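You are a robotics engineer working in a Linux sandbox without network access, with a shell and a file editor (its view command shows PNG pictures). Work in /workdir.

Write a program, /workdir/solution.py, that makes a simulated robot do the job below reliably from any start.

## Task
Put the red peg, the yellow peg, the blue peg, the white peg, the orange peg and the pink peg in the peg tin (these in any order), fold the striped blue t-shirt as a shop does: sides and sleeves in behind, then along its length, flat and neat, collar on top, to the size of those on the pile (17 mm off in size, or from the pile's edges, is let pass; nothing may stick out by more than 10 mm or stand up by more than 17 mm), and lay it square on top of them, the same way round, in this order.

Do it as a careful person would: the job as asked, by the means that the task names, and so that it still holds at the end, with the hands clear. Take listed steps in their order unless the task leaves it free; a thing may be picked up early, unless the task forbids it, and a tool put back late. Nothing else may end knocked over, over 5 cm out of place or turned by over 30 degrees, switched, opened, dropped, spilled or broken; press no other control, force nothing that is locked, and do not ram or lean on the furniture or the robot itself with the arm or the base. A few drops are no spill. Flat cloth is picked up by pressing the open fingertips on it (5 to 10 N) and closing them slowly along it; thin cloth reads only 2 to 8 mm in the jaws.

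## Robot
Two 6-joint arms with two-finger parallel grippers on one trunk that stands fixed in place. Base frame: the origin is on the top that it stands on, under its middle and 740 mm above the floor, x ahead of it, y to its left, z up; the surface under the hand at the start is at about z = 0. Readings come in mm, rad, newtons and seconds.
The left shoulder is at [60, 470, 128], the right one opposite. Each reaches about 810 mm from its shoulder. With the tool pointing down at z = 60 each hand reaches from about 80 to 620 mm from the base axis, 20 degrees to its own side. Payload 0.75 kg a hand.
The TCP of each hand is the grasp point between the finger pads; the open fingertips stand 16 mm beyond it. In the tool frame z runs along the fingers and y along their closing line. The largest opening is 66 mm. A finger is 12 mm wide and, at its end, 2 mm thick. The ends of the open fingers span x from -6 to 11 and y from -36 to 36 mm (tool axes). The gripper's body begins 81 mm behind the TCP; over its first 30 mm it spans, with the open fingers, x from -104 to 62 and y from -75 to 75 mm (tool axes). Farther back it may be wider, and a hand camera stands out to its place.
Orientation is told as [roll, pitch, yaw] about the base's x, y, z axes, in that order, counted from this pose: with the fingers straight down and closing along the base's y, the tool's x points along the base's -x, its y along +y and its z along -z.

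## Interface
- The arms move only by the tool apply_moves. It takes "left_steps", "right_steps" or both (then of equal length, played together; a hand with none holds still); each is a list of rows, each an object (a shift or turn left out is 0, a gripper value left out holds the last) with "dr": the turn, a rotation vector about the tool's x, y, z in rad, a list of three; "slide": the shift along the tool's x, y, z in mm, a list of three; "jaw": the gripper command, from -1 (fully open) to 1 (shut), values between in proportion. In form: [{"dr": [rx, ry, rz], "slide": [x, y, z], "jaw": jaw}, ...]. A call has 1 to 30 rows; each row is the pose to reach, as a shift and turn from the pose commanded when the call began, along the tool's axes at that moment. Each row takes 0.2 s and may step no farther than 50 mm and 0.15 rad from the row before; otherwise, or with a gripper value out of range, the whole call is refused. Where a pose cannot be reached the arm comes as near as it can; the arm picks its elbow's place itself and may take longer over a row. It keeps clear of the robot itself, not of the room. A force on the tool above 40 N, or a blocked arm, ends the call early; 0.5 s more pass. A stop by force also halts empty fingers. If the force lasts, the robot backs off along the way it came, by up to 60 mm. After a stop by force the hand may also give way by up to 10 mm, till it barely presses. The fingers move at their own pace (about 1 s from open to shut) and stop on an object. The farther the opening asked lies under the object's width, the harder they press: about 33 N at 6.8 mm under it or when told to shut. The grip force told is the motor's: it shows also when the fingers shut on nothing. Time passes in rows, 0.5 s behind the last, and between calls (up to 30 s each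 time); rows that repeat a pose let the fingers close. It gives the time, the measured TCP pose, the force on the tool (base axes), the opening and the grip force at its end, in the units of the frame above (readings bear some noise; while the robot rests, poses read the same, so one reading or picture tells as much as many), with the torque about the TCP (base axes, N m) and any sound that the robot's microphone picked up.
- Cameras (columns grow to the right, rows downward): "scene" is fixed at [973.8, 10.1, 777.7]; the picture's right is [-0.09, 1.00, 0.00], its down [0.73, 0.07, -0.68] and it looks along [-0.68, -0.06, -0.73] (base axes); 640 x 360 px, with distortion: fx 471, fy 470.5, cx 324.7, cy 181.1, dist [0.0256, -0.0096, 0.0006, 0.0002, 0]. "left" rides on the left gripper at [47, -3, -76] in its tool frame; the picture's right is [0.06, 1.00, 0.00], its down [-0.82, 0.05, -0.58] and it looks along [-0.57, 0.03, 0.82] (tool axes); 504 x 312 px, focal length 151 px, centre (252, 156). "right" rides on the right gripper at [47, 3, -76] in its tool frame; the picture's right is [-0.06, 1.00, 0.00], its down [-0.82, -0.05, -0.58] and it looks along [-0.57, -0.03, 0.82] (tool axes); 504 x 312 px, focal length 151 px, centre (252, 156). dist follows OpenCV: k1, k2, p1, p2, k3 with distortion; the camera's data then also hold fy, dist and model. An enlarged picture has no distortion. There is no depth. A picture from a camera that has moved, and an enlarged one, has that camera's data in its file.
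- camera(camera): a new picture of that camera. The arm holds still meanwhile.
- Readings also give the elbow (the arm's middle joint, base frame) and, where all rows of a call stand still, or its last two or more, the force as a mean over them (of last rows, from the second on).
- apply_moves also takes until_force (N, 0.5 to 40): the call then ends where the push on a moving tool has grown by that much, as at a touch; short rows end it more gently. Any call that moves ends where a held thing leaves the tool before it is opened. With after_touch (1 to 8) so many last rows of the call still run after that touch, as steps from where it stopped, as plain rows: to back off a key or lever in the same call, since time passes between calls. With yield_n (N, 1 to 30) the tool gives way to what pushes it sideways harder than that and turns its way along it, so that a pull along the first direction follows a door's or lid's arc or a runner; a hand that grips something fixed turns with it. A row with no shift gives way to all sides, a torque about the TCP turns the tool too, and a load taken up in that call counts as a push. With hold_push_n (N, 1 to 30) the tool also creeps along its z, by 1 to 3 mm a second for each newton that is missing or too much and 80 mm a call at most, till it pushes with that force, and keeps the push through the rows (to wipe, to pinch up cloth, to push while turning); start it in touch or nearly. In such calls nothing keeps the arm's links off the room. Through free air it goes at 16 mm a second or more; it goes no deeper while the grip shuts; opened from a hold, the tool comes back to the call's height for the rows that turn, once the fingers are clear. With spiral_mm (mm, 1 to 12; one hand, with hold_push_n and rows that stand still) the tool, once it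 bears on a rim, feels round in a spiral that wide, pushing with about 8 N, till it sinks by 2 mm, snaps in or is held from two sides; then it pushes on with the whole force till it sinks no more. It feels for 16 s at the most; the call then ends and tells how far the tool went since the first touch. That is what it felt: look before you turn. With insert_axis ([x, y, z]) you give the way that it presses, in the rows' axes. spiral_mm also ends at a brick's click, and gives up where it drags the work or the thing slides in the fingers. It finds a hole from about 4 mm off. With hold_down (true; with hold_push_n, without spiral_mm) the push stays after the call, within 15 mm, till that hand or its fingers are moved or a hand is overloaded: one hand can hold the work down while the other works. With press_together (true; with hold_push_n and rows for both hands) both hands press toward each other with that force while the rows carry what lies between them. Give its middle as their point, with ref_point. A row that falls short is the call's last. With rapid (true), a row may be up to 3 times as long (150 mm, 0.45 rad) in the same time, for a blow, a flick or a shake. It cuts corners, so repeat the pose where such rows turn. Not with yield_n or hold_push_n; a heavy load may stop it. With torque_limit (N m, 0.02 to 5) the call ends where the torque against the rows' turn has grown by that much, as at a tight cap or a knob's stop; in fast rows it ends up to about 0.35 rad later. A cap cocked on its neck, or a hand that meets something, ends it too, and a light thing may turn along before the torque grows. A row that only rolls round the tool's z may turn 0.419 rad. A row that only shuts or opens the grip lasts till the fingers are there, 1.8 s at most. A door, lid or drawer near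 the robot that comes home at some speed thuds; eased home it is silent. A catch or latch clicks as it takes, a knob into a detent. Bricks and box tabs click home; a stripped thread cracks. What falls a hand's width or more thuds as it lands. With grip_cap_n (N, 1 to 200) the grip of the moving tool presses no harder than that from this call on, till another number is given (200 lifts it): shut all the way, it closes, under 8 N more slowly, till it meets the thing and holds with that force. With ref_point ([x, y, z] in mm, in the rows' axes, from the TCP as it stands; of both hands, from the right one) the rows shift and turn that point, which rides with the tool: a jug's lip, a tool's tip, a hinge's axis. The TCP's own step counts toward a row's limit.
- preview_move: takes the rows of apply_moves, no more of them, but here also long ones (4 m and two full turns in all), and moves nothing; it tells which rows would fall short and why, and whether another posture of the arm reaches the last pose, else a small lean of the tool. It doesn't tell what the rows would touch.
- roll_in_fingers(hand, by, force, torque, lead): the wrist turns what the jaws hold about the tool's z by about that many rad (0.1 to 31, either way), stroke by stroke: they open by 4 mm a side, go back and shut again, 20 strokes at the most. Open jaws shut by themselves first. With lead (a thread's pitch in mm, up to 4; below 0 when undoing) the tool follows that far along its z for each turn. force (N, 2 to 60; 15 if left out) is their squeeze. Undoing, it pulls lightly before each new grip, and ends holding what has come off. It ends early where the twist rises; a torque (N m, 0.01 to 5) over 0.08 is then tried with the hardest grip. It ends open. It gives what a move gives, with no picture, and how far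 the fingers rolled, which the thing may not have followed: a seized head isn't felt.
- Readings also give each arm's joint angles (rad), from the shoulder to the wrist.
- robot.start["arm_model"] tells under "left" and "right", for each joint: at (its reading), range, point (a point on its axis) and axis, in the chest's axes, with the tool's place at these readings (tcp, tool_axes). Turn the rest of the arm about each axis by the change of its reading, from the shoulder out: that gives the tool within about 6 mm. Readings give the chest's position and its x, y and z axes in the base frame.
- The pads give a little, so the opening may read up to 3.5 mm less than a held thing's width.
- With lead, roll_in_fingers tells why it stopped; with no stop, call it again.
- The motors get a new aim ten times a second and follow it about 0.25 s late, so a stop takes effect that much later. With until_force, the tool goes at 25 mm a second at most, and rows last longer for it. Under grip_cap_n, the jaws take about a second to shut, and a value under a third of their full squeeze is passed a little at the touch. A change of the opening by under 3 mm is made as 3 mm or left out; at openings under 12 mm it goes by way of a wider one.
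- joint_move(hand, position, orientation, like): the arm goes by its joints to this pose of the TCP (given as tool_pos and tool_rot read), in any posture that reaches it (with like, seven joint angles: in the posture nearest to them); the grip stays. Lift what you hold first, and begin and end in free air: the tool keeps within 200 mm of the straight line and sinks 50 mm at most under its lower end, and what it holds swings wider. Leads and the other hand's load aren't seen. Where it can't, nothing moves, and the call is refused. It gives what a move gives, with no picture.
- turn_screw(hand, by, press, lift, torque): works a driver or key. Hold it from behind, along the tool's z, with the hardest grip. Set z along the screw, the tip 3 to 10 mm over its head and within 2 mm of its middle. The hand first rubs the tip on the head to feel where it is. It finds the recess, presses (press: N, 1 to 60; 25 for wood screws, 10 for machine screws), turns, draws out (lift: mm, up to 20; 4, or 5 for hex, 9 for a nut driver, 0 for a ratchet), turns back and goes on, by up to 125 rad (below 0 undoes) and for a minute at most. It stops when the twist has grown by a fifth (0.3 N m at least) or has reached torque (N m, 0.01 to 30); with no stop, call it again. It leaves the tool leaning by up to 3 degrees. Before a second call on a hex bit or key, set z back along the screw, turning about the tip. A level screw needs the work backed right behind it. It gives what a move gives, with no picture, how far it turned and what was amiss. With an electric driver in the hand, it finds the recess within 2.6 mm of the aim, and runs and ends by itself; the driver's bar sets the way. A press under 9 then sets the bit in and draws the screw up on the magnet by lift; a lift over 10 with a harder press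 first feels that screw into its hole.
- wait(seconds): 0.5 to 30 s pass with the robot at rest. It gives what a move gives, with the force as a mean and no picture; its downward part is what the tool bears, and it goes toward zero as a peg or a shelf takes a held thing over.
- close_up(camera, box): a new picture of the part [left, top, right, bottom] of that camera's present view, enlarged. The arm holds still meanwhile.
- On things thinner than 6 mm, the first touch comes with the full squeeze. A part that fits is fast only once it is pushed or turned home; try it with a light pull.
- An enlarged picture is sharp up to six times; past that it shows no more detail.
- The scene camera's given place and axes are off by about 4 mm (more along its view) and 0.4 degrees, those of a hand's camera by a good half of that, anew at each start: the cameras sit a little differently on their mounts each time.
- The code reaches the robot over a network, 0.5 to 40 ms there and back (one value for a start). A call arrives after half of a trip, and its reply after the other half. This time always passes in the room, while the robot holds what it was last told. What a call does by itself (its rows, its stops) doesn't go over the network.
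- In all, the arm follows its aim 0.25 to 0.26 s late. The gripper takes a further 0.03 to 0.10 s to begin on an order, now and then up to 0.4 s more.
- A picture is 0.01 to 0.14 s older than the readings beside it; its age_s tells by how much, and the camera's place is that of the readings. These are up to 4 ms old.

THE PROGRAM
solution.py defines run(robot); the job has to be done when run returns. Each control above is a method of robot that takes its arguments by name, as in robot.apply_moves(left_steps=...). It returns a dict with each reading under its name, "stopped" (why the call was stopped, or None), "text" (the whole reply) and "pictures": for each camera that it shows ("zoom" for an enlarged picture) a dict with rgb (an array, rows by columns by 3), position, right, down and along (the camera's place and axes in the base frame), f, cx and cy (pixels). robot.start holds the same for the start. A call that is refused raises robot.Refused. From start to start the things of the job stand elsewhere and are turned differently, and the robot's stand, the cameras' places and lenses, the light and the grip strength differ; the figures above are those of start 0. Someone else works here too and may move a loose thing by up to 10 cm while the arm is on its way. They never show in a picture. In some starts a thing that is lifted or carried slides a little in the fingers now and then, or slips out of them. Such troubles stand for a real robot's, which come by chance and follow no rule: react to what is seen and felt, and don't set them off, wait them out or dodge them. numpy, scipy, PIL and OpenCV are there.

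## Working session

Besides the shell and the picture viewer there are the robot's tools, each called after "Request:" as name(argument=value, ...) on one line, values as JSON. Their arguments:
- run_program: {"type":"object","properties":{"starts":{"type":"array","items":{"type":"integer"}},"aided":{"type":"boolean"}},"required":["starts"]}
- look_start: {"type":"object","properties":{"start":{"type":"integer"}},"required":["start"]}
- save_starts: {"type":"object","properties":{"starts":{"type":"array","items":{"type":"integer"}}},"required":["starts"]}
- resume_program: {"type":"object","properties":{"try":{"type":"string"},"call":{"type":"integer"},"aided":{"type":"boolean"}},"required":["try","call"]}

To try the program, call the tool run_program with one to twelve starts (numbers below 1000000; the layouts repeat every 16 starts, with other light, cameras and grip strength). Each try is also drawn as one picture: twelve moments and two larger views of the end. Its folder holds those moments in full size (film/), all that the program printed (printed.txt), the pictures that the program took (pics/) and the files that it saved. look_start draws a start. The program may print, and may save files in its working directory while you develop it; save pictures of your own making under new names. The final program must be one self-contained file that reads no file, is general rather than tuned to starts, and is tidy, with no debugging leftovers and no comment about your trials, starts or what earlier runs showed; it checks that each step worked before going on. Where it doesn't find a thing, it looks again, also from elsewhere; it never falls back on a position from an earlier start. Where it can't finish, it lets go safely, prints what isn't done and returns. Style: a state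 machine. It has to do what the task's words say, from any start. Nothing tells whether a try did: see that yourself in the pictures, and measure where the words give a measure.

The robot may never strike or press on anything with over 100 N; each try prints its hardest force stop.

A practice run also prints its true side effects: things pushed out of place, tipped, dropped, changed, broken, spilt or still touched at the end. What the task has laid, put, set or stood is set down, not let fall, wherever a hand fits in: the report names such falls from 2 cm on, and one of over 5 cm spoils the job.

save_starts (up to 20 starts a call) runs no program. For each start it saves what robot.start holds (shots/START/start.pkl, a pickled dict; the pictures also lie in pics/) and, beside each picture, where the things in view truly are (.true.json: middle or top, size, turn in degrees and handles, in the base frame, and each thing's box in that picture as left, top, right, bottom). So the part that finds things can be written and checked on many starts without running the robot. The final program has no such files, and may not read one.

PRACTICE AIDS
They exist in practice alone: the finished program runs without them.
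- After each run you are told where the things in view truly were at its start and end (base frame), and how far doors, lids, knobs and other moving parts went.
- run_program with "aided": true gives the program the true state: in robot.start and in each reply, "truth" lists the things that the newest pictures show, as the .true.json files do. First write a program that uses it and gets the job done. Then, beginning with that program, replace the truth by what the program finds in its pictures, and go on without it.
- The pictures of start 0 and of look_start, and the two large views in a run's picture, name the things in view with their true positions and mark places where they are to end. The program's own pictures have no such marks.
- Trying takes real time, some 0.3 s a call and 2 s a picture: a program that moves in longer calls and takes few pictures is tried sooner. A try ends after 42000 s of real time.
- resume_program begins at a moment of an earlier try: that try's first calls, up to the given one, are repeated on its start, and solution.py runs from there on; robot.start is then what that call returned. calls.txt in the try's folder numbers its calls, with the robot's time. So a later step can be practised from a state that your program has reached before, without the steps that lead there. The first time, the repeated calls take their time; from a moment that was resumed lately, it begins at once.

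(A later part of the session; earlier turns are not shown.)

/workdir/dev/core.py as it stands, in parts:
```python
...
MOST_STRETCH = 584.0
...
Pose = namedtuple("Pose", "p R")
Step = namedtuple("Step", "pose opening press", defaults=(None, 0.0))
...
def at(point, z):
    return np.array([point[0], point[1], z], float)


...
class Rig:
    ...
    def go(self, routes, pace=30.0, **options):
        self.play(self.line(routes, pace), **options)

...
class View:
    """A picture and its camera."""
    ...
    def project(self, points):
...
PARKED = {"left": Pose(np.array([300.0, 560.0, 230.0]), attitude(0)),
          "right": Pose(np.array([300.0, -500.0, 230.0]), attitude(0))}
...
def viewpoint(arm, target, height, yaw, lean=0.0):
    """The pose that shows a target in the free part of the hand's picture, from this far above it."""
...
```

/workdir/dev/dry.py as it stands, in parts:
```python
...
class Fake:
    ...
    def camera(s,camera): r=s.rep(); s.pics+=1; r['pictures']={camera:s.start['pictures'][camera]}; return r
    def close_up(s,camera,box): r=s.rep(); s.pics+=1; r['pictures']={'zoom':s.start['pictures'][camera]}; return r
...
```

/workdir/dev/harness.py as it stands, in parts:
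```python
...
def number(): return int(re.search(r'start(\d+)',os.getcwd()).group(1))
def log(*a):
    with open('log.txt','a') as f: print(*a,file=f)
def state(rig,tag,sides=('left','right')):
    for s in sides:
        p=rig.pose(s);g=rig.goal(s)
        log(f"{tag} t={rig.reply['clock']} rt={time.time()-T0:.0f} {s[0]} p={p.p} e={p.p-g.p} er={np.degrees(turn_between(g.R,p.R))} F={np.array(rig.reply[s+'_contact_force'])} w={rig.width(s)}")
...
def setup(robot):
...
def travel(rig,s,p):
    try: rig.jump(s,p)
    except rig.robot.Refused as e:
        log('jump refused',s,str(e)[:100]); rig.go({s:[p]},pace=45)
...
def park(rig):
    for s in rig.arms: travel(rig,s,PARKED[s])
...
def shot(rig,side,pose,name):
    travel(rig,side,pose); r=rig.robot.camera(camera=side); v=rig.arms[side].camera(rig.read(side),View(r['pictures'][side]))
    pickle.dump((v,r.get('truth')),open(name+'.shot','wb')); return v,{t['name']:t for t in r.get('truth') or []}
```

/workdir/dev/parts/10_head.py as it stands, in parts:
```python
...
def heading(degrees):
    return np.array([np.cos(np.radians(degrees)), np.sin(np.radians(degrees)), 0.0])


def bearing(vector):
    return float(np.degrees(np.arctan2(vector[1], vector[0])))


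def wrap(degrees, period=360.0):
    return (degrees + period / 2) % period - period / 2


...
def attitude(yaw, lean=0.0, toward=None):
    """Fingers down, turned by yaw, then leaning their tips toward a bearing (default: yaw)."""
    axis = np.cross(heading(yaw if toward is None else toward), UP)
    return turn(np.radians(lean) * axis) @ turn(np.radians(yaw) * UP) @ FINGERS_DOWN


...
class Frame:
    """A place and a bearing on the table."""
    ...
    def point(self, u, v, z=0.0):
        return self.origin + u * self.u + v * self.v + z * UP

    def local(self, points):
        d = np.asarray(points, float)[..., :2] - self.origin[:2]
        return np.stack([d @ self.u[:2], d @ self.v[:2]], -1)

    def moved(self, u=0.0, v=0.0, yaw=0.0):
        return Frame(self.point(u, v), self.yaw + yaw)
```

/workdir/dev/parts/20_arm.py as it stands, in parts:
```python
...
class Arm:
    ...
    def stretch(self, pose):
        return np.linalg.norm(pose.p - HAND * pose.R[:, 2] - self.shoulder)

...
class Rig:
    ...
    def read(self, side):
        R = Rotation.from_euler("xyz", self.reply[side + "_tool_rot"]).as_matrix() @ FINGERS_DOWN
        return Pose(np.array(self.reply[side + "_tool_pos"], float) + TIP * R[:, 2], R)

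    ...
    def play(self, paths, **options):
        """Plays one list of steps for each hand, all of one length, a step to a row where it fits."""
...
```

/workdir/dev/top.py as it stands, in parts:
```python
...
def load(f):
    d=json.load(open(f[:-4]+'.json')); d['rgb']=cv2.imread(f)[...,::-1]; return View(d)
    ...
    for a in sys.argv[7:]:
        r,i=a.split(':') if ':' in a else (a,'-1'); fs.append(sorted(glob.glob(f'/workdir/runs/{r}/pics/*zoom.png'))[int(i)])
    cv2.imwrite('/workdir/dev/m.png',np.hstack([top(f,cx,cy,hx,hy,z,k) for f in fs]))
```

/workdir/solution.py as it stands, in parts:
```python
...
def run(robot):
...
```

```bash
cd /workdir; for r in runs/012_*; do echo == $r; grep -v '^   \[' $r/log.txt | cut -c1-170; done
```

```text
== runs/012_start0
cal 12 [1.1 0.9 0.4 0.7 0.1 2.1 1.  1.7 0.3 0.7 3.  2.9] [569.6 201.1   0. ] -0.15070435756916856
offset [4.1 1.6 0. ]
jump refused left it found no way there; nothing moved
jump refused left it found no way there; nothing moved
home cream [391.0, 589.0, 31.0] 83.0 red ([381.0, 593.0, 10.0], 80.0) err [0. 0.] 0.0
home0 cream [391.0, 589.0, 31.0] 83.0 red ([381.0, 593.0, 10.0], 80.0) err [0. 0.] 0.0
off -32 68 135 15
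pushed t=57.4 rt=223 l p=[444.2 622.4  11.2] e=[ 0.3 -2.1  0.7] er=[ 0.6  0.3 -0.6] F=[-9.5 -2.1  4. ] w=65.9
away cream [444.0, 717.0, 31.0] 97.0 red ([432.0, 710.0, 10.0], 94.0) err [-14.7  -5.3] -1.0
off 55 -53 -128 -14
pushed t=68.4 rt=274 l p=[458.5 684.4  12.1] e=[-2.7  3.2  1.6] er=[-0.5 -0.2  0.5] F=[14.3 13.6 -0.1] w=65.9
back cream [421.0, 596.0, 31.0] 86.0 red ([413.0, 598.0, 10.0], 84.0) err [28.9 10.6] 3.0
== runs/012_start1
cal 12 [1.5 0.8 1.8 1.5 0.6 2.7 0.6 1.1 0.7 0.5 2.4 1.9] [553.2 138.    0. ] -1.447064525337207
offset [ 8.7 -4.5  0. ]
jump refused left it found no way there; nothing moved
jump refused left it found no way there; nothing moved
home cream [316.0, 586.0, 31.0] 120.0 red ([310.0, 581.0, 10.0], 117.0) err [0. 0.] 0.0
home0 cream [316.0, 586.0, 31.0] 120.0 red ([310.0, 581.0, 10.0], 117.0) err [0. 0.] 0.0
off 29 14 129 15
pushed t=56.8 rt=198 l p=[344.4 644.1   9.1] e=[-3.  -0.1 -1.4] er=[ 0.1  0.7 -0. ] F=[ 9.   0.3 -3.7] w=65.9
away cream [238.0, 688.0, 31.0] 136.0 red ([235.0, 682.0, 10.0], 133.0) err [-14.1   1. ] 1.0
off 44 -1 -128 -16
pushed t=67.4 rt=235 l p=[311.1 687.1   9.6] e=[-2.4 -1.1 -0.9] er=[-0.4  0.1  0.5] F=[ 1.8 10.3 -4.1] w=65.9
back cream [310.0, 596.0, 31.0] 124.0 red ([305.0, 590.0, 10.0], 122.0) err [-0.2 11.7] 4.0
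== runs/012_start2
cal 12 [0.1 0.9 0.9 0.5 0.4 0.3 0.3 0.6 0.6 0.8 3.7 2.1] [566.  204.6   0. ] 0.3311536398014981
offset [0.5 5.1 0. ]
jump refused left it found no way there; nothing moved
home cream [396.0, 592.0, 31.0] 109.0 red ([388.0, 582.0, 10.0], 106.0) err [0. 0.] 0.0
home0 cream [396.0, 592.0, 31.0] 109.0 red ([388.0, 582.0, 10.0], 106.0) err [0. 0.] 0.0
off -17 1 135 -15
pushed t=55.0 rt=225 l p=[360.7 629.    9.5] e=[-0.5 -1.6 -1. ] er=[ 0.1  0.1 -0.2] F=[ 7.4 -2.1 -5.6] w=65.9
away cream [371.0, 725.0, 31.0] 94.0 red ([359.0, 720.0, 10.0], 90.0) err [0.6 0.6] 0.0
off -14 -2 -135 15
pushed t=65.7 rt=267 l p=[350.5 686.7   9.7] e=[-0.6  1.6 -0.8] er=[-0.7 -0.1  0.2] F=[ 4.9  8.9 -2. ] w=65.9
back cream [393.0, 605.0, 31.0] 113.0 red ([385.0, 597.0, 10.0], 110.0) err [ 1.4 13.3] 4.0
== runs/012_start3
cal 12 [0.9 1.2 0.4 1.2 0.7 1.6 0.2 1.3 0.1 0.2 1.7 1. ] [568.8 202.9   0. ] 0.13085737194985098
offset [3.3 3.4 0. ]
jump refused left it found no way there; nothing moved
jump refused left it found no way there; nothing moved
home cream [387.0, 627.0, 31.0] 121.0 red ([382.0, 622.0, 10.0], 118.0) err [0. 0.] 0.0
home0 cream [387.0, 627.0, 31.0] 121.0 red ([382.0, 622.0, 10.0], 118.0) err [0. 0.] 0.0
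off -59 30 135 -15
pushed t=55.0 rt=207 l p=[332.7 654.3  11. ] e=[-1.5 -1.1  0.5] er=[0.2 0.4 0. ] F=[ 6.3 -2.2 -3.1] w=65.9
away cream [339.0, 754.0, 31.0] 106.0 red ([329.0, 744.0, 10.0], 103.0) err [-23.1  -2.2] 0.0
off -33 -7 -136 15
pushed t=65.4 rt=245 l p=[309.5 697.4  11.1] e=[-1.9  0.1  0.6] er=[-0.4 -0.3  0.1] F=[ 1.8  8.8 -3.6] w=65.9
back cream [383.0, 634.0, 31.0] 126.0 red ([377.0, 630.0, 10.0], 123.0) err [0.2 8.1] 5.0
== runs/012_start4
cal 12 [0.9 1.4 0.8 1.2 0.8 2.8 2.  0.3 1.6 1.2 3.9 3.4] [561.2 201.4   0. ] -0.03298148726169749
offset [-4.3  1.9  0. ]
jump refused left it found no way there; nothing moved
home cream [362.0, 616.0, 31.0] 101.0 red ([352.0, 604.0, 10.0], 98.0) err [0. 0.] 0.0
home0 cream [362.0, 616.0, 31.0] 101.0 red ([352.0, 604.0, 10.0], 98.0) err [0. 0.] 0.0
off 4 17 135 15
pushed t=55.9 rt=193 l p=[379.8 665.6  11.1] e=[2.3 0.7 0.6] er=[ 0.2 -0.  -0.6] F=[-8.1 -2.9  1.8] w=66.0
away cream [330.0, 745.0, 31.0] 115.0 red ([322.0, 740.0, 10.0], 112.0) err [-7.1 -1.7] -1.0
off 22 -9 -133 -14
pushed t=66.5 rt=234 l p=[358.8 717.2   6.7] e=[-1.5 -1.  -3.8] er=[-0.6  0.3  0.1] F=[ 6.1 11.8 -4.4] w=66.0
back cream [365.0, 627.0, 31.0] 104.0 red ([355.0, 615.0, 10.0], 102.0) err [ 5.  10.2] 3.0
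== runs/012_start5
cal 12 [0.7 0.4 1.2 0.5 0.1 0.1 1.6 2.9 1.  1.6 1.8 2.7] [618.7 150.1   0. ] -0.6023536489903167
offset [3.2 0.6 0. ]
jump refused left it found no way there; nothing moved
jump refused left it found no way there; nothing moved
home cream [351.0, 577.0, 31.0] 63.0 red ([343.0, 573.0, 10.0], 61.0) err [0. 0.] 0.0
home0 cream [351.0, 577.0, 31.0] 63.0 red ([343.0, 573.0, 10.0], 61.0) err [0. 0.] 0.0
off 11 37 145 15
pushed t=55.8 rt=217 l p=[428.7 603.4  11.1] e=[ 0.4 -0.8  0.6] er=[ 0.2  0.  -0.4] F=[-6.2 -1.4  1.7] w=66.0
away cream [402.0, 706.0, 31.0] 80.0 red ([392.0, 709.0, 10.0], 77.0) err [-32.7  -2.6] 2.0
off 47 -7 -139 -17
pushed t=66.8 rt=259 l p=[438.3 647.   10. ] e=[-2.3  3.5 -0.5] er=[-0.2  0.3  0.7] F=[13.5 11.5 -1.6] w=66.0
back cream [360.0, 583.0, 31.0] 67.0 red ([351.0, 580.0, 10.0], 65.0) err [5.3 9.4] 4.0
== runs/012_start6
cal 12 [0.5 1.2 0.4 0.1 0.4 0.9 0.4 0.9 0.2 0.7 2.  2.7] [577.5 139.4   0. ] -1.1396342422288022
offset [ 8.  -0.1  0. ]
jump refused left it found no way there; nothing moved
jump refused left it found no way there; nothing moved
home cream [388.0, 586.0, 31.0] 66.0 red ([379.0, 582.0, 10.0], 63.0) err [0. 0.] 0.0
home0 cream [388.0, 586.0, 31.0] 66.0 red ([379.0, 582.0, 10.0], 63.0) err [0. 0.] 0.0
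off -31 29 153 -15
pushed t=56.0 rt=223 l p=[418.6 641.3  14.2] e=[ 4.3 -4.   3.7] er=[ 0.4 -0.3 -0.6] F=[-9.  -4.5  5.7] w=65.9
away cream [489.0, 700.0, 31.0] 50.0 red ([484.0, 702.0, 10.0], 48.0) err [-1.5 -3.4] -1.0
off 1 -25 -150 16
Traceback (most recent call last):
  File "/workdir/dev/harness.py", line 82, in run
    try: f(robot)
         ~^^^^^^^
  File "solution.py", line 31, in run
    push(rig,home,away,-1,c); now=see(away,'away'); push(rig,now,home,1,c); see(home,'back')
                                                    ~~~~^^^^^^^^^^^^^^^^^^
  File "solution.py", line 9, in push
    rig.play({L:[Step(P(F(t),0,z)) for t in np.linspace(0,1,n+1)]}); state(rig,'pushed',[L])
    ~~~~~~~~^^^^^^^^^^^^^^^^^^^^^^^^^^^^^^^^^^^^^^^^^^^^^^^^^^^^^^^
  File "/workdir/dev/core.py", line 254, in play
    raise Trouble("a hand fell short of its goal: " + self.reply["text"][:600])
core.Trouble: a hand fell short of its goal: clock: 71.2
left_tool_pos: [495.4, 728.8, 26.2]
left_tool_rot: [0.228, -0.527, -2.143]
left_contact_force: [10.0, 7.0, 4.6]
left_ft_torque: [0.05, -0.17, 0.03]
left_gripper_width: 65.9
left_gripper_force: 0.1
left_joint angles: [-0.682, 0.991, 0.0, 0.74, -2.752, -1.829, 0.396]
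left_elbow: [280.1, 649.1, 241.9]
left hand out of reach, approached as far as the arm can: row 6 (row 6: joint 5 at its end (1 is at the shoulder); short by 17.0 mm and 0.122 rad)
right_tool_pos: [291.8, -496.3, 246.0]
right_tool_rot: [0.028, 0.028, -0.047]
right_contact_force: [2.3, 0.1, 0.3]
right_ft_torque: [0.03, 0.

== runs/012_start7
cal 12 [0.9 0.7 1.6 0.3 0.3 1.2 0.6 0.9 0.8 0.3 1.7 0.9] [617.3 100.6   0. ] 0.0434200585011566
offset [1.8 1.1 0. ]
jump refused left it found no way there; nothing moved
jump refused left it found no way there; nothing moved
home cream [480.0, 472.0, 31.0] 97.0 red ([469.0, 463.0, 10.0], 95.0) err [0. 0.] 0.0
home0 cream [480.0, 472.0, 31.0] 97.0 red ([469.0, 463.0, 10.0], 95.0) err [0. 0.] 0.0
off -25 -18 136 -15
pushed t=55.9 rt=216 l p=[425.3 515.    9. ] e=[-1.1 -1.1 -1.5] er=[ 0.3  0.1 -0.1] F=[ 7.6 -3.1 -5.3] w=66.0
away cream [481.0, 604.0, 31.0] 81.0 red ([472.0, 609.0, 10.0], 78.0) err [18.4 -2. ] -1.0
off -42 1 -132 16
pushed t=66.4 rt=258 l p=[427.7 566.   10.2] e=[-0.   0.7 -0.3] er=[-0.6  0.3  0.2] F=[ 5.8  5.7 -2.8] w=66.0
back cream [480.0, 484.0, 31.0] 101.0 red ([469.0, 471.0, 10.0], 98.0) err [ 1.5 11.9] 4.0
```

```bash
cd /workdir; sed -n 28,50p runs/012_start6/calls.txt | cut -c1-200; cat > dev/shots.py <<'E'
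"""shots.py name[,name] width run... : montage of saved shots"""
import sys,pickle,glob,cv2,numpy as np
from core import *
names=sys.argv[1].split(','); W=int(sys.argv[2]); rows=[]
for pat in sys.argv[3:]:
    for r in sorted(glob.glob('/workdir/runs/'+pat)):
        ims=[]
        for n in names:
            v=pickle.load(open(f'{r}/{n}.shot','rb'))[0]; im=cv2.resize(v.rgb[...,::-1],(W,int(W*312/504)),interpolation=cv2.INTER_AREA)
            cv2.putText(im,r.split('_')[-1][5:]+' '+n,(3,im.shape[0]-5),0,.5,(0,255,255)); ims.append(im)
        rows.append(np.hstack(ims))
cv2.imwrite('/workdir/dev/m.png',np.vstack(rows))
E
cd dev; python3 shots.py zoom,pegs0,pegs2,find0 504 '012_start[0-3]'
```

```text
28 29.5 s camera
29 32.1 s joint_move
30 32.9 s joint_move
31 33.6 s joint_move
32 33.7 s close_up
33 35.7 s joint_move
34 35.7 s camera
35 36.8 s joint_move
36 36.8 s camera
37 38.2 s joint_move
38 38.2 s camera
39 39.9 s joint_move
40 39.9 s camera
41 41.9 s joint_move
42 44.8 s apply_moves
43 44.8 s camera
44 46.0 s apply_moves
45 46.0 s camera
46 47.4 s joint_move
47 47.4 s camera
48 49.3 s joint_move
49 49.3 s camera
50 52.2 s joint_move
```

View /workdir/dev/m.png

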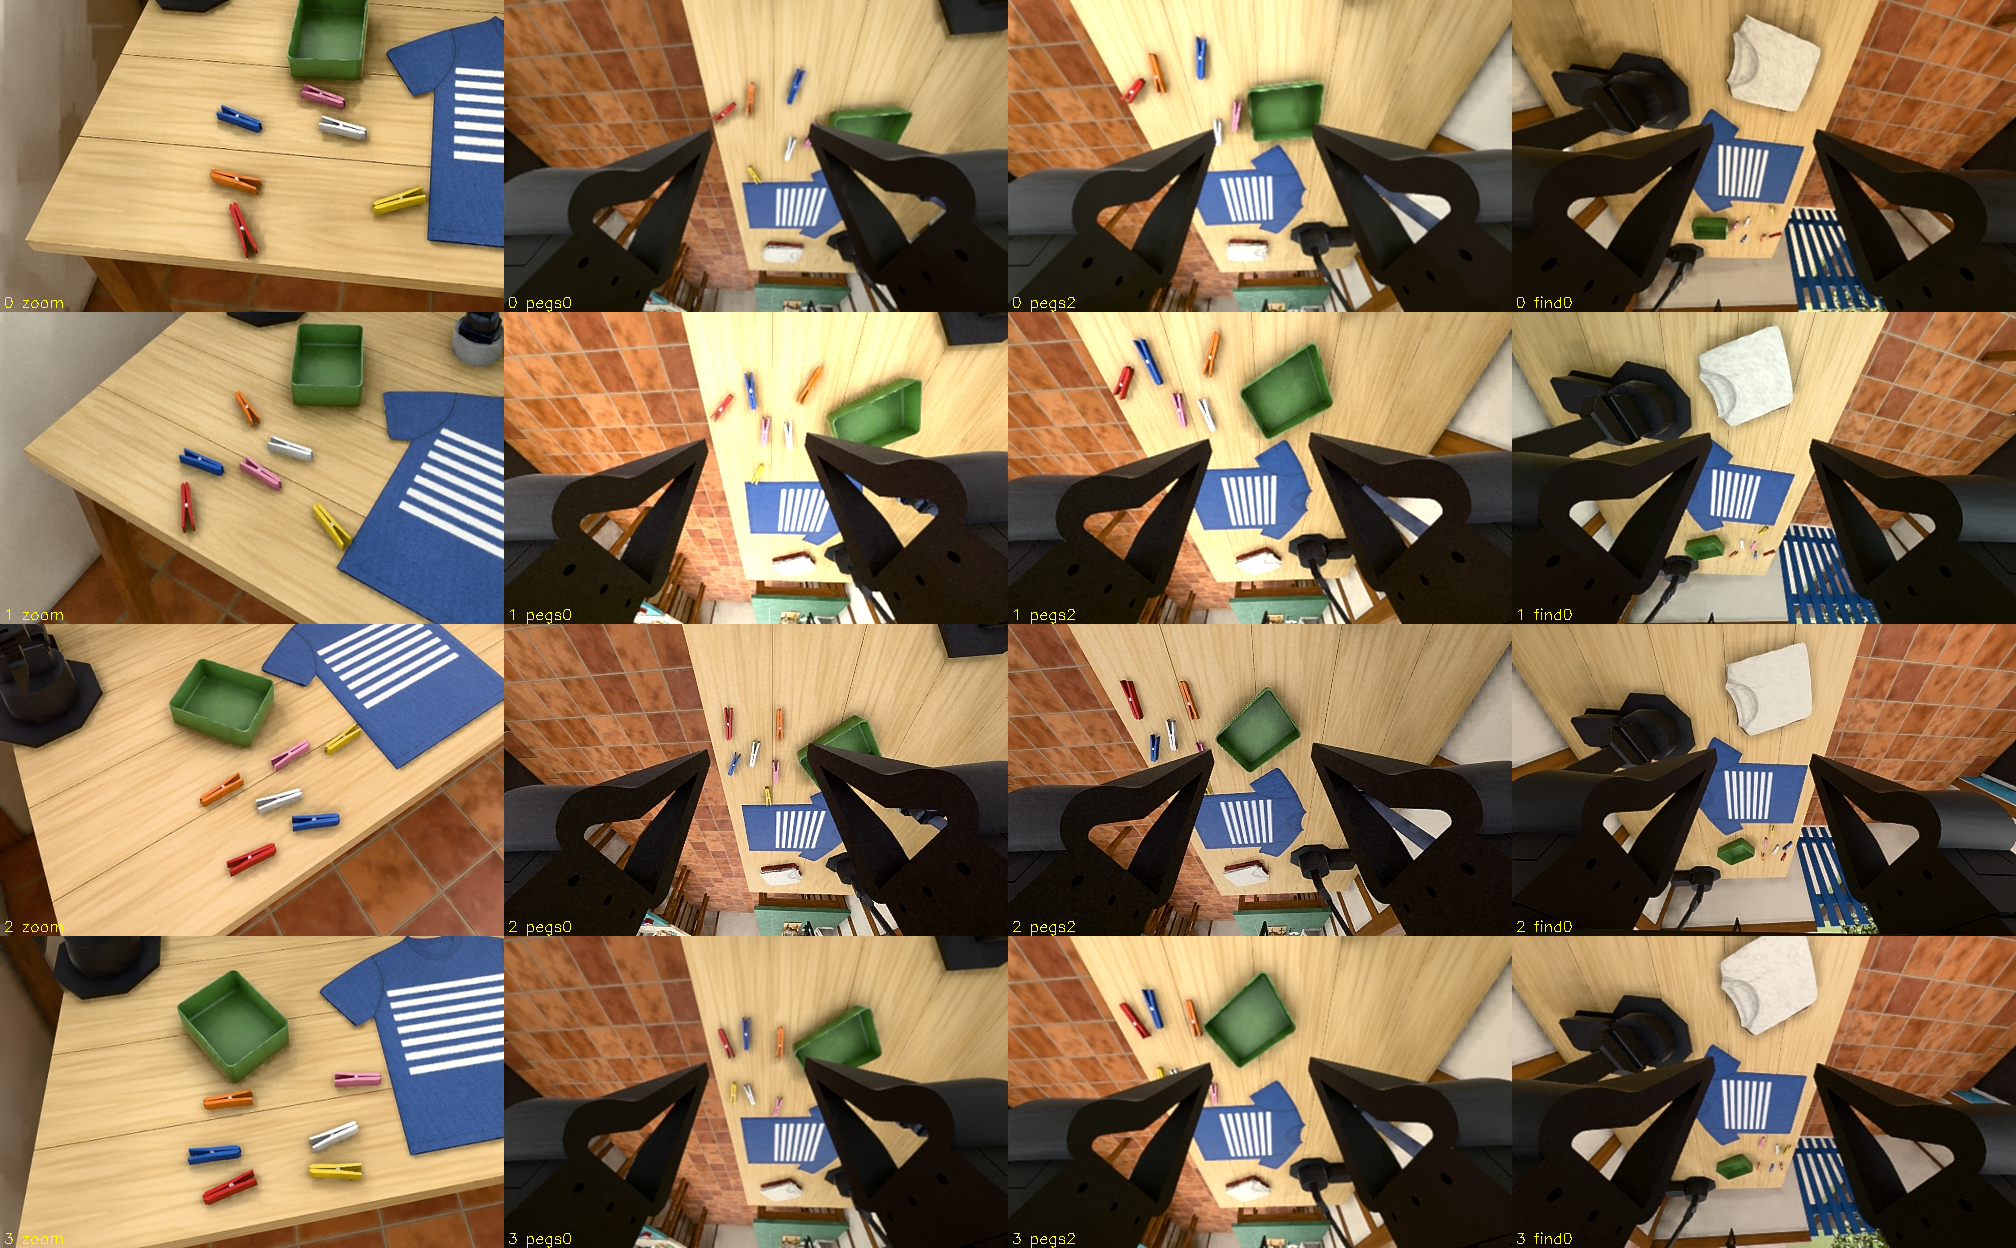

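```bash
cd /workdir; cat > solution.py <<'E'
import sys; sys.path.insert(0,'/workdir/dev')
from harness import *
def course(a,b,way,n):
    L=np.linalg.norm(b.origin-a.origin); t=np.linspace(0,1,n+1)[:,None]
    C=[a.origin,a.origin+L/3*heading(a.yaw+way),b.origin-L/3*heading(b.yaw+way),b.origin]
    P=(1-t)**3*C[0]+3*t*(1-t)**2*C[1]+3*t*t*(1-t)*C[2]+t**3*C[3]; D=(1-t)**2*(C[1]-C[0])+2*t*(1-t)*(C[2]-C[1])+t*t*(C[3]-C[2])
    return [Frame(p,bearing(d)) for p,d in zip(P,D)]
def push(rig,a,b,way,lean,c=100):
    L='left'; z=10.5 if lean else 7; d=np.linalg.norm(b.origin-a.origin); F=course(a,b,way,int(d/15)+1); half=94.5 if way%180 else 114.5
    off=np.clip(-c*c*np.radians(wrap(b.yaw-a.yaw))/d,-50,50); log('off',round(off),round(d))
    P=lambda f,back,z:Pose(f.point(-half-(4 if lean else 6)-back,off,z),attitude(f.yaw,lean))
    travel(rig,L,P(F[0],35,110)); rig.go({L:[Step(P(F[0],35,z+3),66),P(F[0],15,z)]},pace=25)
    rig.play({L:[Step(P(f,0,z)) for f in F]}); state(rig,'pushed',[L]); log(rig.reply['left_joint angles'])
    rig.go({L:[P(F[-1],25,z+5),P(F[-1],40,110)]},pace=30)
@guarded
def run(robot):
    rig,shirt=setup(robot); A=rig.arms; n=number()
    T={t['name']:t for t in robot.start['truth']}; oc=np.array(T['striped blue t-shirt']['own_corners'],float)
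    off=at(shirt.origin-(oc[0]+oc[1])/2,0); log('offset',off); pickle.dump((shirt,off,rig.arms),open('shirt.pkl','wb'))
    park(rig); v=View(rig.cam)
    q=v.project(np.array([[x,y,0] for x in(110,690) for y in(-450,20)],float)); box=np.r_[np.maximum(q.min(0),0),np.minimum(q.max(0),(640,360))]
    r=robot.close_up(camera='scene',box=[int(b) for b in box]); pickle.dump((View(r['pictures']['zoom']),r['truth']),open('zoom.shot','wb'))
    for i,t in enumerate(t for t in r['truth'] if t['name']=='peg'):
        c=t['centre']+off; yaw=wrap(t['yaw']-50,180)+50
        for lean in range(0,50,2):
            R=attitude(yaw,lean)
            if A['right'].stretch(Pose(c,R))<MOST_STRETCH: break
        shot(rig,'right',Pose(c-75*R[:,2],R),f'hover{i}')
        if i in(1,3):
            z=robot.close_up(camera='right',box=[172,20,332,130]); pickle.dump((A['right'].camera(rig.read('right'),View(z['pictures']['zoom'])),z['truth']),open(f'hz{i}.shot','wb'))
    t=T['peg tin']; shot(rig,'right',viewpoint(A['right'],t['centre']+off,290,wrap(t['yaw']-90,180)),'tin')
    shot(rig,'right',Pose(at(t['centre']+off,130),attitude(wrap(t['yaw']-90,180))),'tin1')
    travel(rig,'right',PARKED['right']); S={}
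    S.update(shot(rig,'left',viewpoint(A['left'],np.array((400,570,40.)),400,-90),'find0')[1])
    def frame(t): return Frame(t['centre']+off,wrap(t['yaw']-90,180))
    def see(f,name,yaw=-90):
        S=shot(rig,'left',viewpoint(A['left'],f.point(0,0,40),340,f.yaw+yaw),name)[1]
        c,r=S['folded cream t-shirt'],S.get('folded red t-shirt'); log(name,'cream',c['centre'],c['yaw'],'red',r and (r['centre'],r['yaw']),'err',f.local(frame(c).origin),round(wrap(frame(c).yaw-f.yaw,180),1)); return frame(c)
    home=frame(S['folded cream t-shirt']); see(home,'home')
    du,dy=((25,0),(0,-30),(-20,0),(-35,25))[n%4]; du-=170*np.tan(np.radians(dy/2))*(n%4==1)
    away=home.moved(du,170,dy); push(rig,home,away,90,48); now=see(away,'away'); push(rig,now,home,-90,0); now=see(home,'back')
    g=now.moved(-35); push(rig,now,g,180,0); now=see(g,'in'); g=now.moved(35); push(rig,now,g,0,20); see(g,'out')
E
python3 dev/dry.py 12
```

```text
EXC KeyError('left_joint angles')
12 ok 29 calls 33 s 13 pics /tmp/tmpneqhjyr5_start12
```

Request:
run_program(starts=[8,9,10,11,12,13,14,15], aided=true)

```text
start 8: the program ran to its end; ended at 90 s after 76 calls; force stops 0; side effects: none; picture: runs/013_start8/film.png
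truly, at the start (base frame, mm): peg middle [578.0, -233.0, 8.0], turned -96.0 degrees; tin top [223.0, -184.0, 4.0], turned 65.0 degrees; peg middle [573.0, -118.0, 8.0], turned 10.0 degrees; peg middle [514.0, -232.0, 8.0], turned 73.0 degrees; peg middle [383.0, -81.0, 8.0], turned 101.0 degrees; peg middle [366.0, -192.0, 8.0], turned -80.0 degrees; peg middle [479.0, -96.0, 8.0], turned 62.0 degrees; striped blue t-shirt middle [334.0, 200.0, 2.0], its own corners (two of the hem, then the upper outer ends) [[565.0, 33.0, 2.0], [566.0, 366.0, 2.0], [219.0, 452.0, 3.0], [219.0, -52.0, 3.0]], the middle of its top edge [131.0, 200.0, 2.0], 100% lying open; peg tin middle [223.0, -184.0, 25.0], turned 65.0 degrees
truly, at the end (base frame, mm): peg middle [578.0, -233.0, 8.0], turned -96.0 degrees; tin top [223.0, -184.0, 4.0], turned 65.0 degrees; peg middle [573.0, -118.0, 8.0], turned 10.0 degrees; peg middle [514.0, -232.0, 8.0], turned 73.0 degrees; peg middle [383.0, -81.0, 8.0], turned 101.0 degrees; peg middle [366.0, -192.0, 8.0], turned -80.0 degrees; peg middle [479.0, -96.0, 8.0], turned 62.0 degrees; striped blue t-shirt middle [334.0, 200.0, 2.0], its own corners (two of the hem, then the upper outer ends) [[565.0, 33.0, 2.0], [566.0, 366.0, 2.0], [219.0, 452.0, 3.0], [219.0, -52.0, 3.0]], the middle of its top edge [131.0, 200.0, 2.0], 100% lying open; folded cream t-shirt middle [341.0, 588.0, 31.0], turned 116.0 degrees; folded red t-shirt middle [355.0, 615.0, 10.0], turned 112.0 degrees; peg tin middle [223.0, -184.0, 25.0], turned 65.0 degrees
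EXC Trouble("a hand fell short of its goal: clock: 90.1\nleft_tool_pos: [201.0, 515.8, 59.2]\nleft_tool_rot: [-0.019, -0.332, 0.468]\nleft_contact_force: [1.3, -3.0, 4.0]\nleft_ft_torque: [-0.02, 0.12, 0.

start 9: the program ran to its end; ended at 95 s after 79 calls; force stops 0; side effects: none; picture: runs/013_start9/film.png
truly, at the start (base frame, mm): peg middle [638.0, -274.0, 8.0], turned 95.0 degrees; tin top [250.0, -209.0, 4.0], turned 102.0 degrees; peg middle [586.0, -67.0, 8.0], turned -85.0 degrees; peg middle [581.0, -333.0, 8.0], turned 106.0 degrees; peg middle [572.0, -211.0, 8.0], turned 106.0 degrees; peg middle [397.0, -257.0, 8.0], turned -74.0 degrees; peg middle [428.0, -152.0, 8.0], turned 81.0 degrees; striped blue t-shirt middle [367.0, 137.0, 2.0], its own corners (two of the hem, then the upper outer ends) [[598.0, -26.0, 7.0], [598.0, 304.0, 2.0], [252.0, 389.0, 2.0], [253.0, -116.0, 3.0]], the middle of its top edge [164.0, 137.0, 2.0], 100% lying open; peg tin middle [250.0, -209.0, 25.0], turned 102.0 degrees
truly, at the end (base frame, mm): peg middle [638.0, -274.0, 8.0], turned 95.0 degrees; tin top [250.0, -209.0, 4.0], turned 102.0 degrees; peg middle [586.0, -67.0, 8.0], turned -85.0 degrees; peg middle [581.0, -333.0, 8.0], turned 106.0 degrees; peg middle [572.0, -211.0, 8.0], turned 106.0 degrees; peg middle [397.0, -257.0, 8.0], turned -74.0 degrees; peg middle [428.0, -152.0, 8.0], turned 81.0 degrees; striped blue t-shirt middle [367.0, 137.0, 2.0], its own corners (two of the hem, then the upper outer ends) [[598.0, -26.0, 7.0], [598.0, 304.0, 2.0], [252.0, 389.0, 2.0], [253.0, -116.0, 3.0]], the middle of its top edge [164.0, 137.0, 2.0], 100% lying open; folded cream t-shirt middle [430.0, 566.0, 31.0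], turned 131.0 degrees; folded red t-shirt middle [421.0, 575.0, 10.0], turned 129.0 degrees; peg tin middle [250.0, -209.0, 25.0], turned 102.0 degrees

start 10: the program ran to its end; ended at 102 s after 79 calls; force stops 0; side effects: none; picture: runs/013_start10/film.png
truly, at the start (base frame, mm): peg middle [565.0, -211.0, 8.0], turned 87.0 degrees; tin top [200.0, -184.0, 4.0], turned 89.0 degrees; peg middle [546.0, -28.0, 8.0], turned 98.0 degrees; peg middle [505.0, -253.0, 8.0], turned 81.0 degrees; peg middle [525.0, -141.0, 8.0], turned 88.0 degrees; peg middle [338.0, -148.0, 8.0], turned -105.0 degrees; peg middle [446.0, -47.0, 8.0], turned 68.0 degrees; striped blue t-shirt middle [334.0, 200.0, 2.0], its own corners (two of the hem, then the upper outer ends) [[565.0, 33.0, 2.0], [566.0, 366.0, 2.0], [219.0, 452.0, 3.0], [219.0, -52.0, 3.0]], the middle of its top edge [131.0, 200.0, 2.0], 100% lying open; peg tin middle [200.0, -184.0, 25.0], turned 89.0 degrees
truly, at the end (base frame, mm): peg middle [565.0, -211.0, 8.0], turned 87.0 degrees; tin top [200.0, -184.0, 4.0], turned 89.0 degrees; peg middle [546.0, -28.0, 8.0], turned 98.0 degrees; peg middle [505.0, -253.0, 8.0], turned 81.0 degrees; peg middle [525.0, -141.0, 8.0], turned 88.0 degrees; peg middle [338.0, -148.0, 8.0], turned -105.0 degrees; peg middle [446.0, -47.0, 8.0], turned 68.0 degrees; striped blue t-shirt middle [334.0, 200.0, 2.0], its own corners (two of the hem, then the upper outer ends) [[565.0, 33.0, 2.0], [566.0, 366.0, 2.0], [219.0, 452.0, 3.0], [219.0, -52.0, 3.0]], the middle of its top edge [131.0, 200.0, 2.0], 100% lying open; folded cream t-shirt middle [391.0, 565.0, 31.0], turned 102.0 degrees; folded red t-shirt middle [382.0, 567.0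, 10.0], turned 101.0 degrees; peg tin middle [200.0, -184.0, 25.0], turned 89.0 degrees

start 11: the program ran to its end; ended at 94 s after 75 calls; force stops 0; side effects: none; picture: runs/013_start11/film.png
truly, at the start (base frame, mm): peg middle [548.0, -251.0, 8.0], turned -93.0 degrees; tin top [293.0, -233.0, 4.0], turned 61.0 degrees; peg middle [555.0, -116.0, 8.0], turned -101.0 degrees; peg middle [501.0, -251.0, 8.0], turned 81.0 degrees; peg middle [507.0, -151.0, 8.0], turned 97.0 degrees; peg middle [450.0, -288.0, 8.0], turned -87.0 degrees; peg middle [392.0, -59.0, 8.0], turned 69.0 degrees; striped blue t-shirt middle [334.0, 200.0, 2.0], its own corners (two of the hem, then the upper outer ends) [[565.0, 33.0, 2.0], [565.0, 366.0, 2.0], [219.0, 452.0, 3.0], [219.0, -52.0, 3.0]], the middle of its top edge [131.0, 200.0, 2.0], 100% lying open; peg tin middle [293.0, -233.0, 25.0], turned 61.0 degrees
truly, at the end (base frame, mm): peg middle [548.0, -251.0, 8.0], turned -93.0 degrees; tin top [293.0, -233.0, 4.0], turned 61.0 degrees; peg middle [555.0, -116.0, 8.0], turned -101.0 degrees; peg middle [501.0, -251.0, 8.0], turned 81.0 degrees; peg middle [507.0, -151.0, 8.0], turned 97.0 degrees; peg middle [450.0, -288.0, 8.0], turned -87.0 degrees; peg middle [392.0, -59.0, 8.0], turned 69.0 degrees; striped blue t-shirt middle [334.0, 200.0, 2.0], its own corners (two of the hem, then the upper outer ends) [[565.0, 33.0, 2.0], [565.0, 366.0, 2.0], [219.0, 452.0, 3.0], [219.0, -52.0, 3.0]], the middle of its top edge [131.0, 200.0, 2.0], 100% lying open; folded cream t-shirt middle [278.0, 609.0, 31.0], turned 84.0 degrees; folded red t-shirt middle [281.0, 619.0, 10.0], turned 85.0 degrees; peg tin middle [293.0, -233.0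, 25.0], turned 61.0 degrees
EXC Trouble("a hand fell short of its goal: clock: 94.2\nleft_tool_pos: [113.7, 612.9, 71.1]\nleft_tool_rot: [-0.049, -0.291, -0.147]\nleft_contact_force: [3.0, 0.3, 3.5]\nleft_ft_torque: [-0.13, 0.09, 0.

start 12: the program ran to its end; ended at 61 s after 46 calls; force stops 0; side effects: none; picture: runs/013_start12/film.png
truly, at the start (base frame, mm): peg middle [578.0, -381.0, 8.0], turned 97.0 degrees; tin top [244.0, -294.0, 4.0], turned 93.0 degrees; peg middle [569.0, -241.0, 8.0], turned -92.0 degrees; peg middle [377.0, -272.0, 8.0], turned 120.0 degrees; peg middle [512.0, -274.0, 8.0], turned 120.0 degrees; peg middle [462.0, -386.0, 8.0], turned -113.0 degrees; peg middle [406.0, -155.0, 8.0], turned 101.0 degrees; striped blue t-shirt middle [334.0, 100.0, 2.0], its own corners (two of the hem, then the upper outer ends) [[565.0, -67.0, 2.0], [566.0, 266.0, 2.0], [219.0, 352.0, 3.0], [219.0, -152.0, 3.0]], the middle of its top edge [131.0, 100.0, 2.0], 100% lying open; folded cream t-shirt middle [354.0, 540.0, 31.0], turned 106.0 degrees; peg tin middle [244.0, -294.0, 25.0], turned 93.0 degrees; folded red t-shirt middle [345.0, 529.0, 10.0], turned 104.0 degrees
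truly, at the end (base frame, mm): peg middle [578.0, -381.0, 8.0], turned 97.0 degrees; tin top [244.0, -294.0, 4.0], turned 93.0 degrees; peg middle [569.0, -241.0, 8.0], turned -92.0 degrees; peg middle [377.0, -272.0, 8.0], turned 120.0 degrees; peg middle [512.0, -274.0, 8.0], turned 120.0 degrees; peg middle [462.0, -386.0, 8.0], turned -113.0 degrees; peg middle [406.0, -155.0, 8.0], turned 101.0 degrees; striped blue t-shirt middle [334.0, 100.0, 2.0], its own corners (two of the hem, then the upper outer ends) [[565.0, -67.0, 2.0], [566.0, 266.0, 2.0], [219.0, 352.0, 3.0], [219.0, -152.0, 3.0]], the middle of its top edge [131.0, 100.0, 2.0], 100% lying open; folded cream t-shirt middle [344.0, 537.0, 31.0], turned 107.0 degrees; folded red t-shirt middle [338.0, 544.0, 10.0], turned 107.0 degrees; peg tin middle [244.0, -294.0, 25.0], turned 93.0 degrees
EXC Trouble("a hand fell short of its goal: clock: 60.8\nleft_tool_pos: [202.7, 492.7, 64.9]\nleft_tool_rot: [-0.061, -0.374, 0.305]\nleft_contact_force: [-0.6, -2.3, 5.0]\nleft_ft_torque: [-0.03, 0.09, 0

start 13: the program ran to its end; ended at 92 s after 79 calls; force stops 0; side effects: none; picture: runs/013_start13/film.png
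truly, at the start (base frame, mm): peg middle [611.0, -312.0, 8.0], turned 79.0 degrees; tin top [357.0, -237.0, 4.0], turned 78.0 degrees; peg middle [536.0, -67.0, 8.0], turned -113.0 degrees; peg middle [562.0, -327.0, 8.0], turned 84.0 degrees; peg middle [624.0, -85.0, 8.0], turned 70.0 degrees; peg middle [571.0, -206.0, 8.0], turned -116.0 degrees; peg middle [485.0, -77.0, 8.0], turned 92.0 degrees; striped blue t-shirt middle [407.0, 142.0, 2.0], its own corners (two of the hem, then the upper outer ends) [[642.0, -20.0, 2.0], [635.0, 313.0, 2.0], [288.0, 392.0, 2.0], [297.0, -113.0, 3.0]], the middle of its top edge [204.0, 138.0, 2.0], 100% lying open; peg tin middle [357.0, -237.0, 25.0], turned 78.0 degrees
truly, at the end (base frame, mm): peg middle [611.0, -312.0, 8.0], turned 79.0 degrees; tin top [357.0, -237.0, 4.0], turned 78.0 degrees; peg middle [536.0, -67.0, 8.0], turned -113.0 degrees; peg middle [562.0, -327.0, 8.0], turned 84.0 degrees; peg middle [624.0, -85.0, 8.0], turned 70.0 degrees; peg middle [571.0, -206.0, 8.0], turned -116.0 degrees; peg middle [485.0, -77.0, 8.0], turned 92.0 degrees; striped blue t-shirt middle [407.0, 142.0, 2.0], its own corners (two of the hem, then the upper outer ends) [[642.0, -20.0, 2.0], [635.0, 313.0, 2.0], [288.0, 392.0, 2.0], [297.0, -113.0, 3.0]], the middle of its top edge [204.0, 138.0, 2.0], 100% lying open; folded cream t-shirt middle [441.0, 575.0, 31.0], turned 115.0 degrees; folded red t-shirt middle [432.0, 584.0, 10.0], turned 114.0 degrees; peg tin middle [357.0, -237.0, 25.0], turned 78.0 degrees

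start 14: the program ran to its end; ended at 99 s after 79 calls; force stops 0; side effects: none; picture: runs/013_start14/film.png
truly, at the start (base frame, mm): peg middle [586.0, -254.0, 8.0], turned 96.0 degrees; tin top [265.0, -208.0, 4.0], turned 89.0 degrees; peg middle [555.0, -113.0, 8.0], turned -105.0 degrees; peg middle [407.0, -143.0, 8.0], turned 89.0 degrees; peg middle [504.0, -50.0, 8.0], turned 85.0 degrees; peg middle [469.0, -235.0, 8.0], turned -108.0 degrees; peg middle [446.0, -15.0, 8.0], turned 87.0 degrees; striped blue t-shirt middle [334.0, 200.0, 2.0], its own corners (two of the hem, then the upper outer ends) [[565.0, 33.0, 2.0], [565.0, 366.0, 2.0], [219.0, 452.0, 3.0], [219.0, -52.0, 3.0]], the middle of its top edge [131.0, 200.0, 2.0], 100% lying open; peg tin middle [265.0, -208.0, 25.0], turned 89.0 degrees
truly, at the end (base frame, mm): peg middle [586.0, -254.0, 8.0], turned 96.0 degrees; tin top [265.0, -208.0, 4.0], turned 89.0 degrees; peg middle [555.0, -113.0, 8.0], turned -105.0 degrees; peg middle [407.0, -143.0, 8.0], turned 89.0 degrees; peg middle [504.0, -50.0, 8.0], turned 85.0 degrees; peg middle [469.0, -235.0, 8.0], turned -108.0 degrees; peg middle [446.0, -15.0, 8.0], turned 87.0 degrees; striped blue t-shirt middle [334.0, 200.0, 2.0], its own corners (two of the hem, then the upper outer ends) [[565.0, 33.0, 2.0], [565.0, 366.0, 2.0], [219.0, 452.0, 3.0], [219.0, -52.0, 3.0]], the middle of its top edge [131.0, 200.0, 2.0], 100% lying open; folded cream t-shirt middle [459.0, 587.0, 31.0], turned 93.0 degrees; folded red t-shirt middle [452.0, 592.0, 10.0], turned 93.0 degrees; peg tin middle [265.0, -208.0, 25.0], turned 89.0 degrees

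start 15: the program ran to its end; ended at 101 s after 79 calls; force stops 0; side effects: none; picture: runs/013_start15/film.png
truly, at the start (base frame, mm): peg middle [569.0, -291.0, 8.0], turned 51.0 degrees; tin top [174.0, -209.0, 4.0], turned 83.0 degrees; peg middle [570.0, -152.0, 8.0], turned -90.0 degrees; peg middle [395.0, -225.0, 8.0], turned 74.0 degrees; peg middle [516.0, -72.0, 8.0], turned 88.0 degrees; peg middle [406.0, -329.0, 8.0], turned -52.0 degrees; peg middle [465.0, -195.0, 8.0], turned 98.0 degrees; striped blue t-shirt middle [334.0, 150.0, 2.0], its own corners (two of the hem, then the upper outer ends) [[565.0, -17.0, 2.0], [566.0, 316.0, 2.0], [219.0, 402.0, 3.0], [219.0, -102.0, 3.0]], the middle of its top edge [131.0, 150.0, 2.0], 100% lying open; peg tin middle [174.0, -209.0, 25.0], turned 83.0 degrees
truly, at the end (base frame, mm): peg middle [569.0, -291.0, 8.0], turned 51.0 degrees; tin top [174.0, -209.0, 4.0], turned 83.0 degrees; peg middle [570.0, -152.0, 8.0], turned -90.0 degrees; peg middle [395.0, -225.0, 8.0], turned 74.0 degrees; peg middle [516.0, -72.0, 8.0], turned 88.0 degrees; peg middle [406.0, -329.0, 8.0], turned -52.0 degrees; peg middle [465.0, -195.0, 8.0], turned 98.0 degrees; striped blue t-shirt middle [334.0, 150.0, 2.0], its own corners (two of the hem, then the upper outer ends) [[565.0, -17.0, 2.0], [566.0, 316.0, 2.0], [219.0, 402.0, 3.0], [219.0, -102.0, 3.0]], the middle of its top edge [131.0, 150.0, 2.0], 100% lying open; folded cream t-shirt middle [307.0, 592.0, 31.0], turned 77.0 degrees; folded red t-shirt middle [305.0, 604.0, 10.0], turned 76.0 degrees; peg tin middle [174.0, -209.0, 25.0], turned 83.0 degrees
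```

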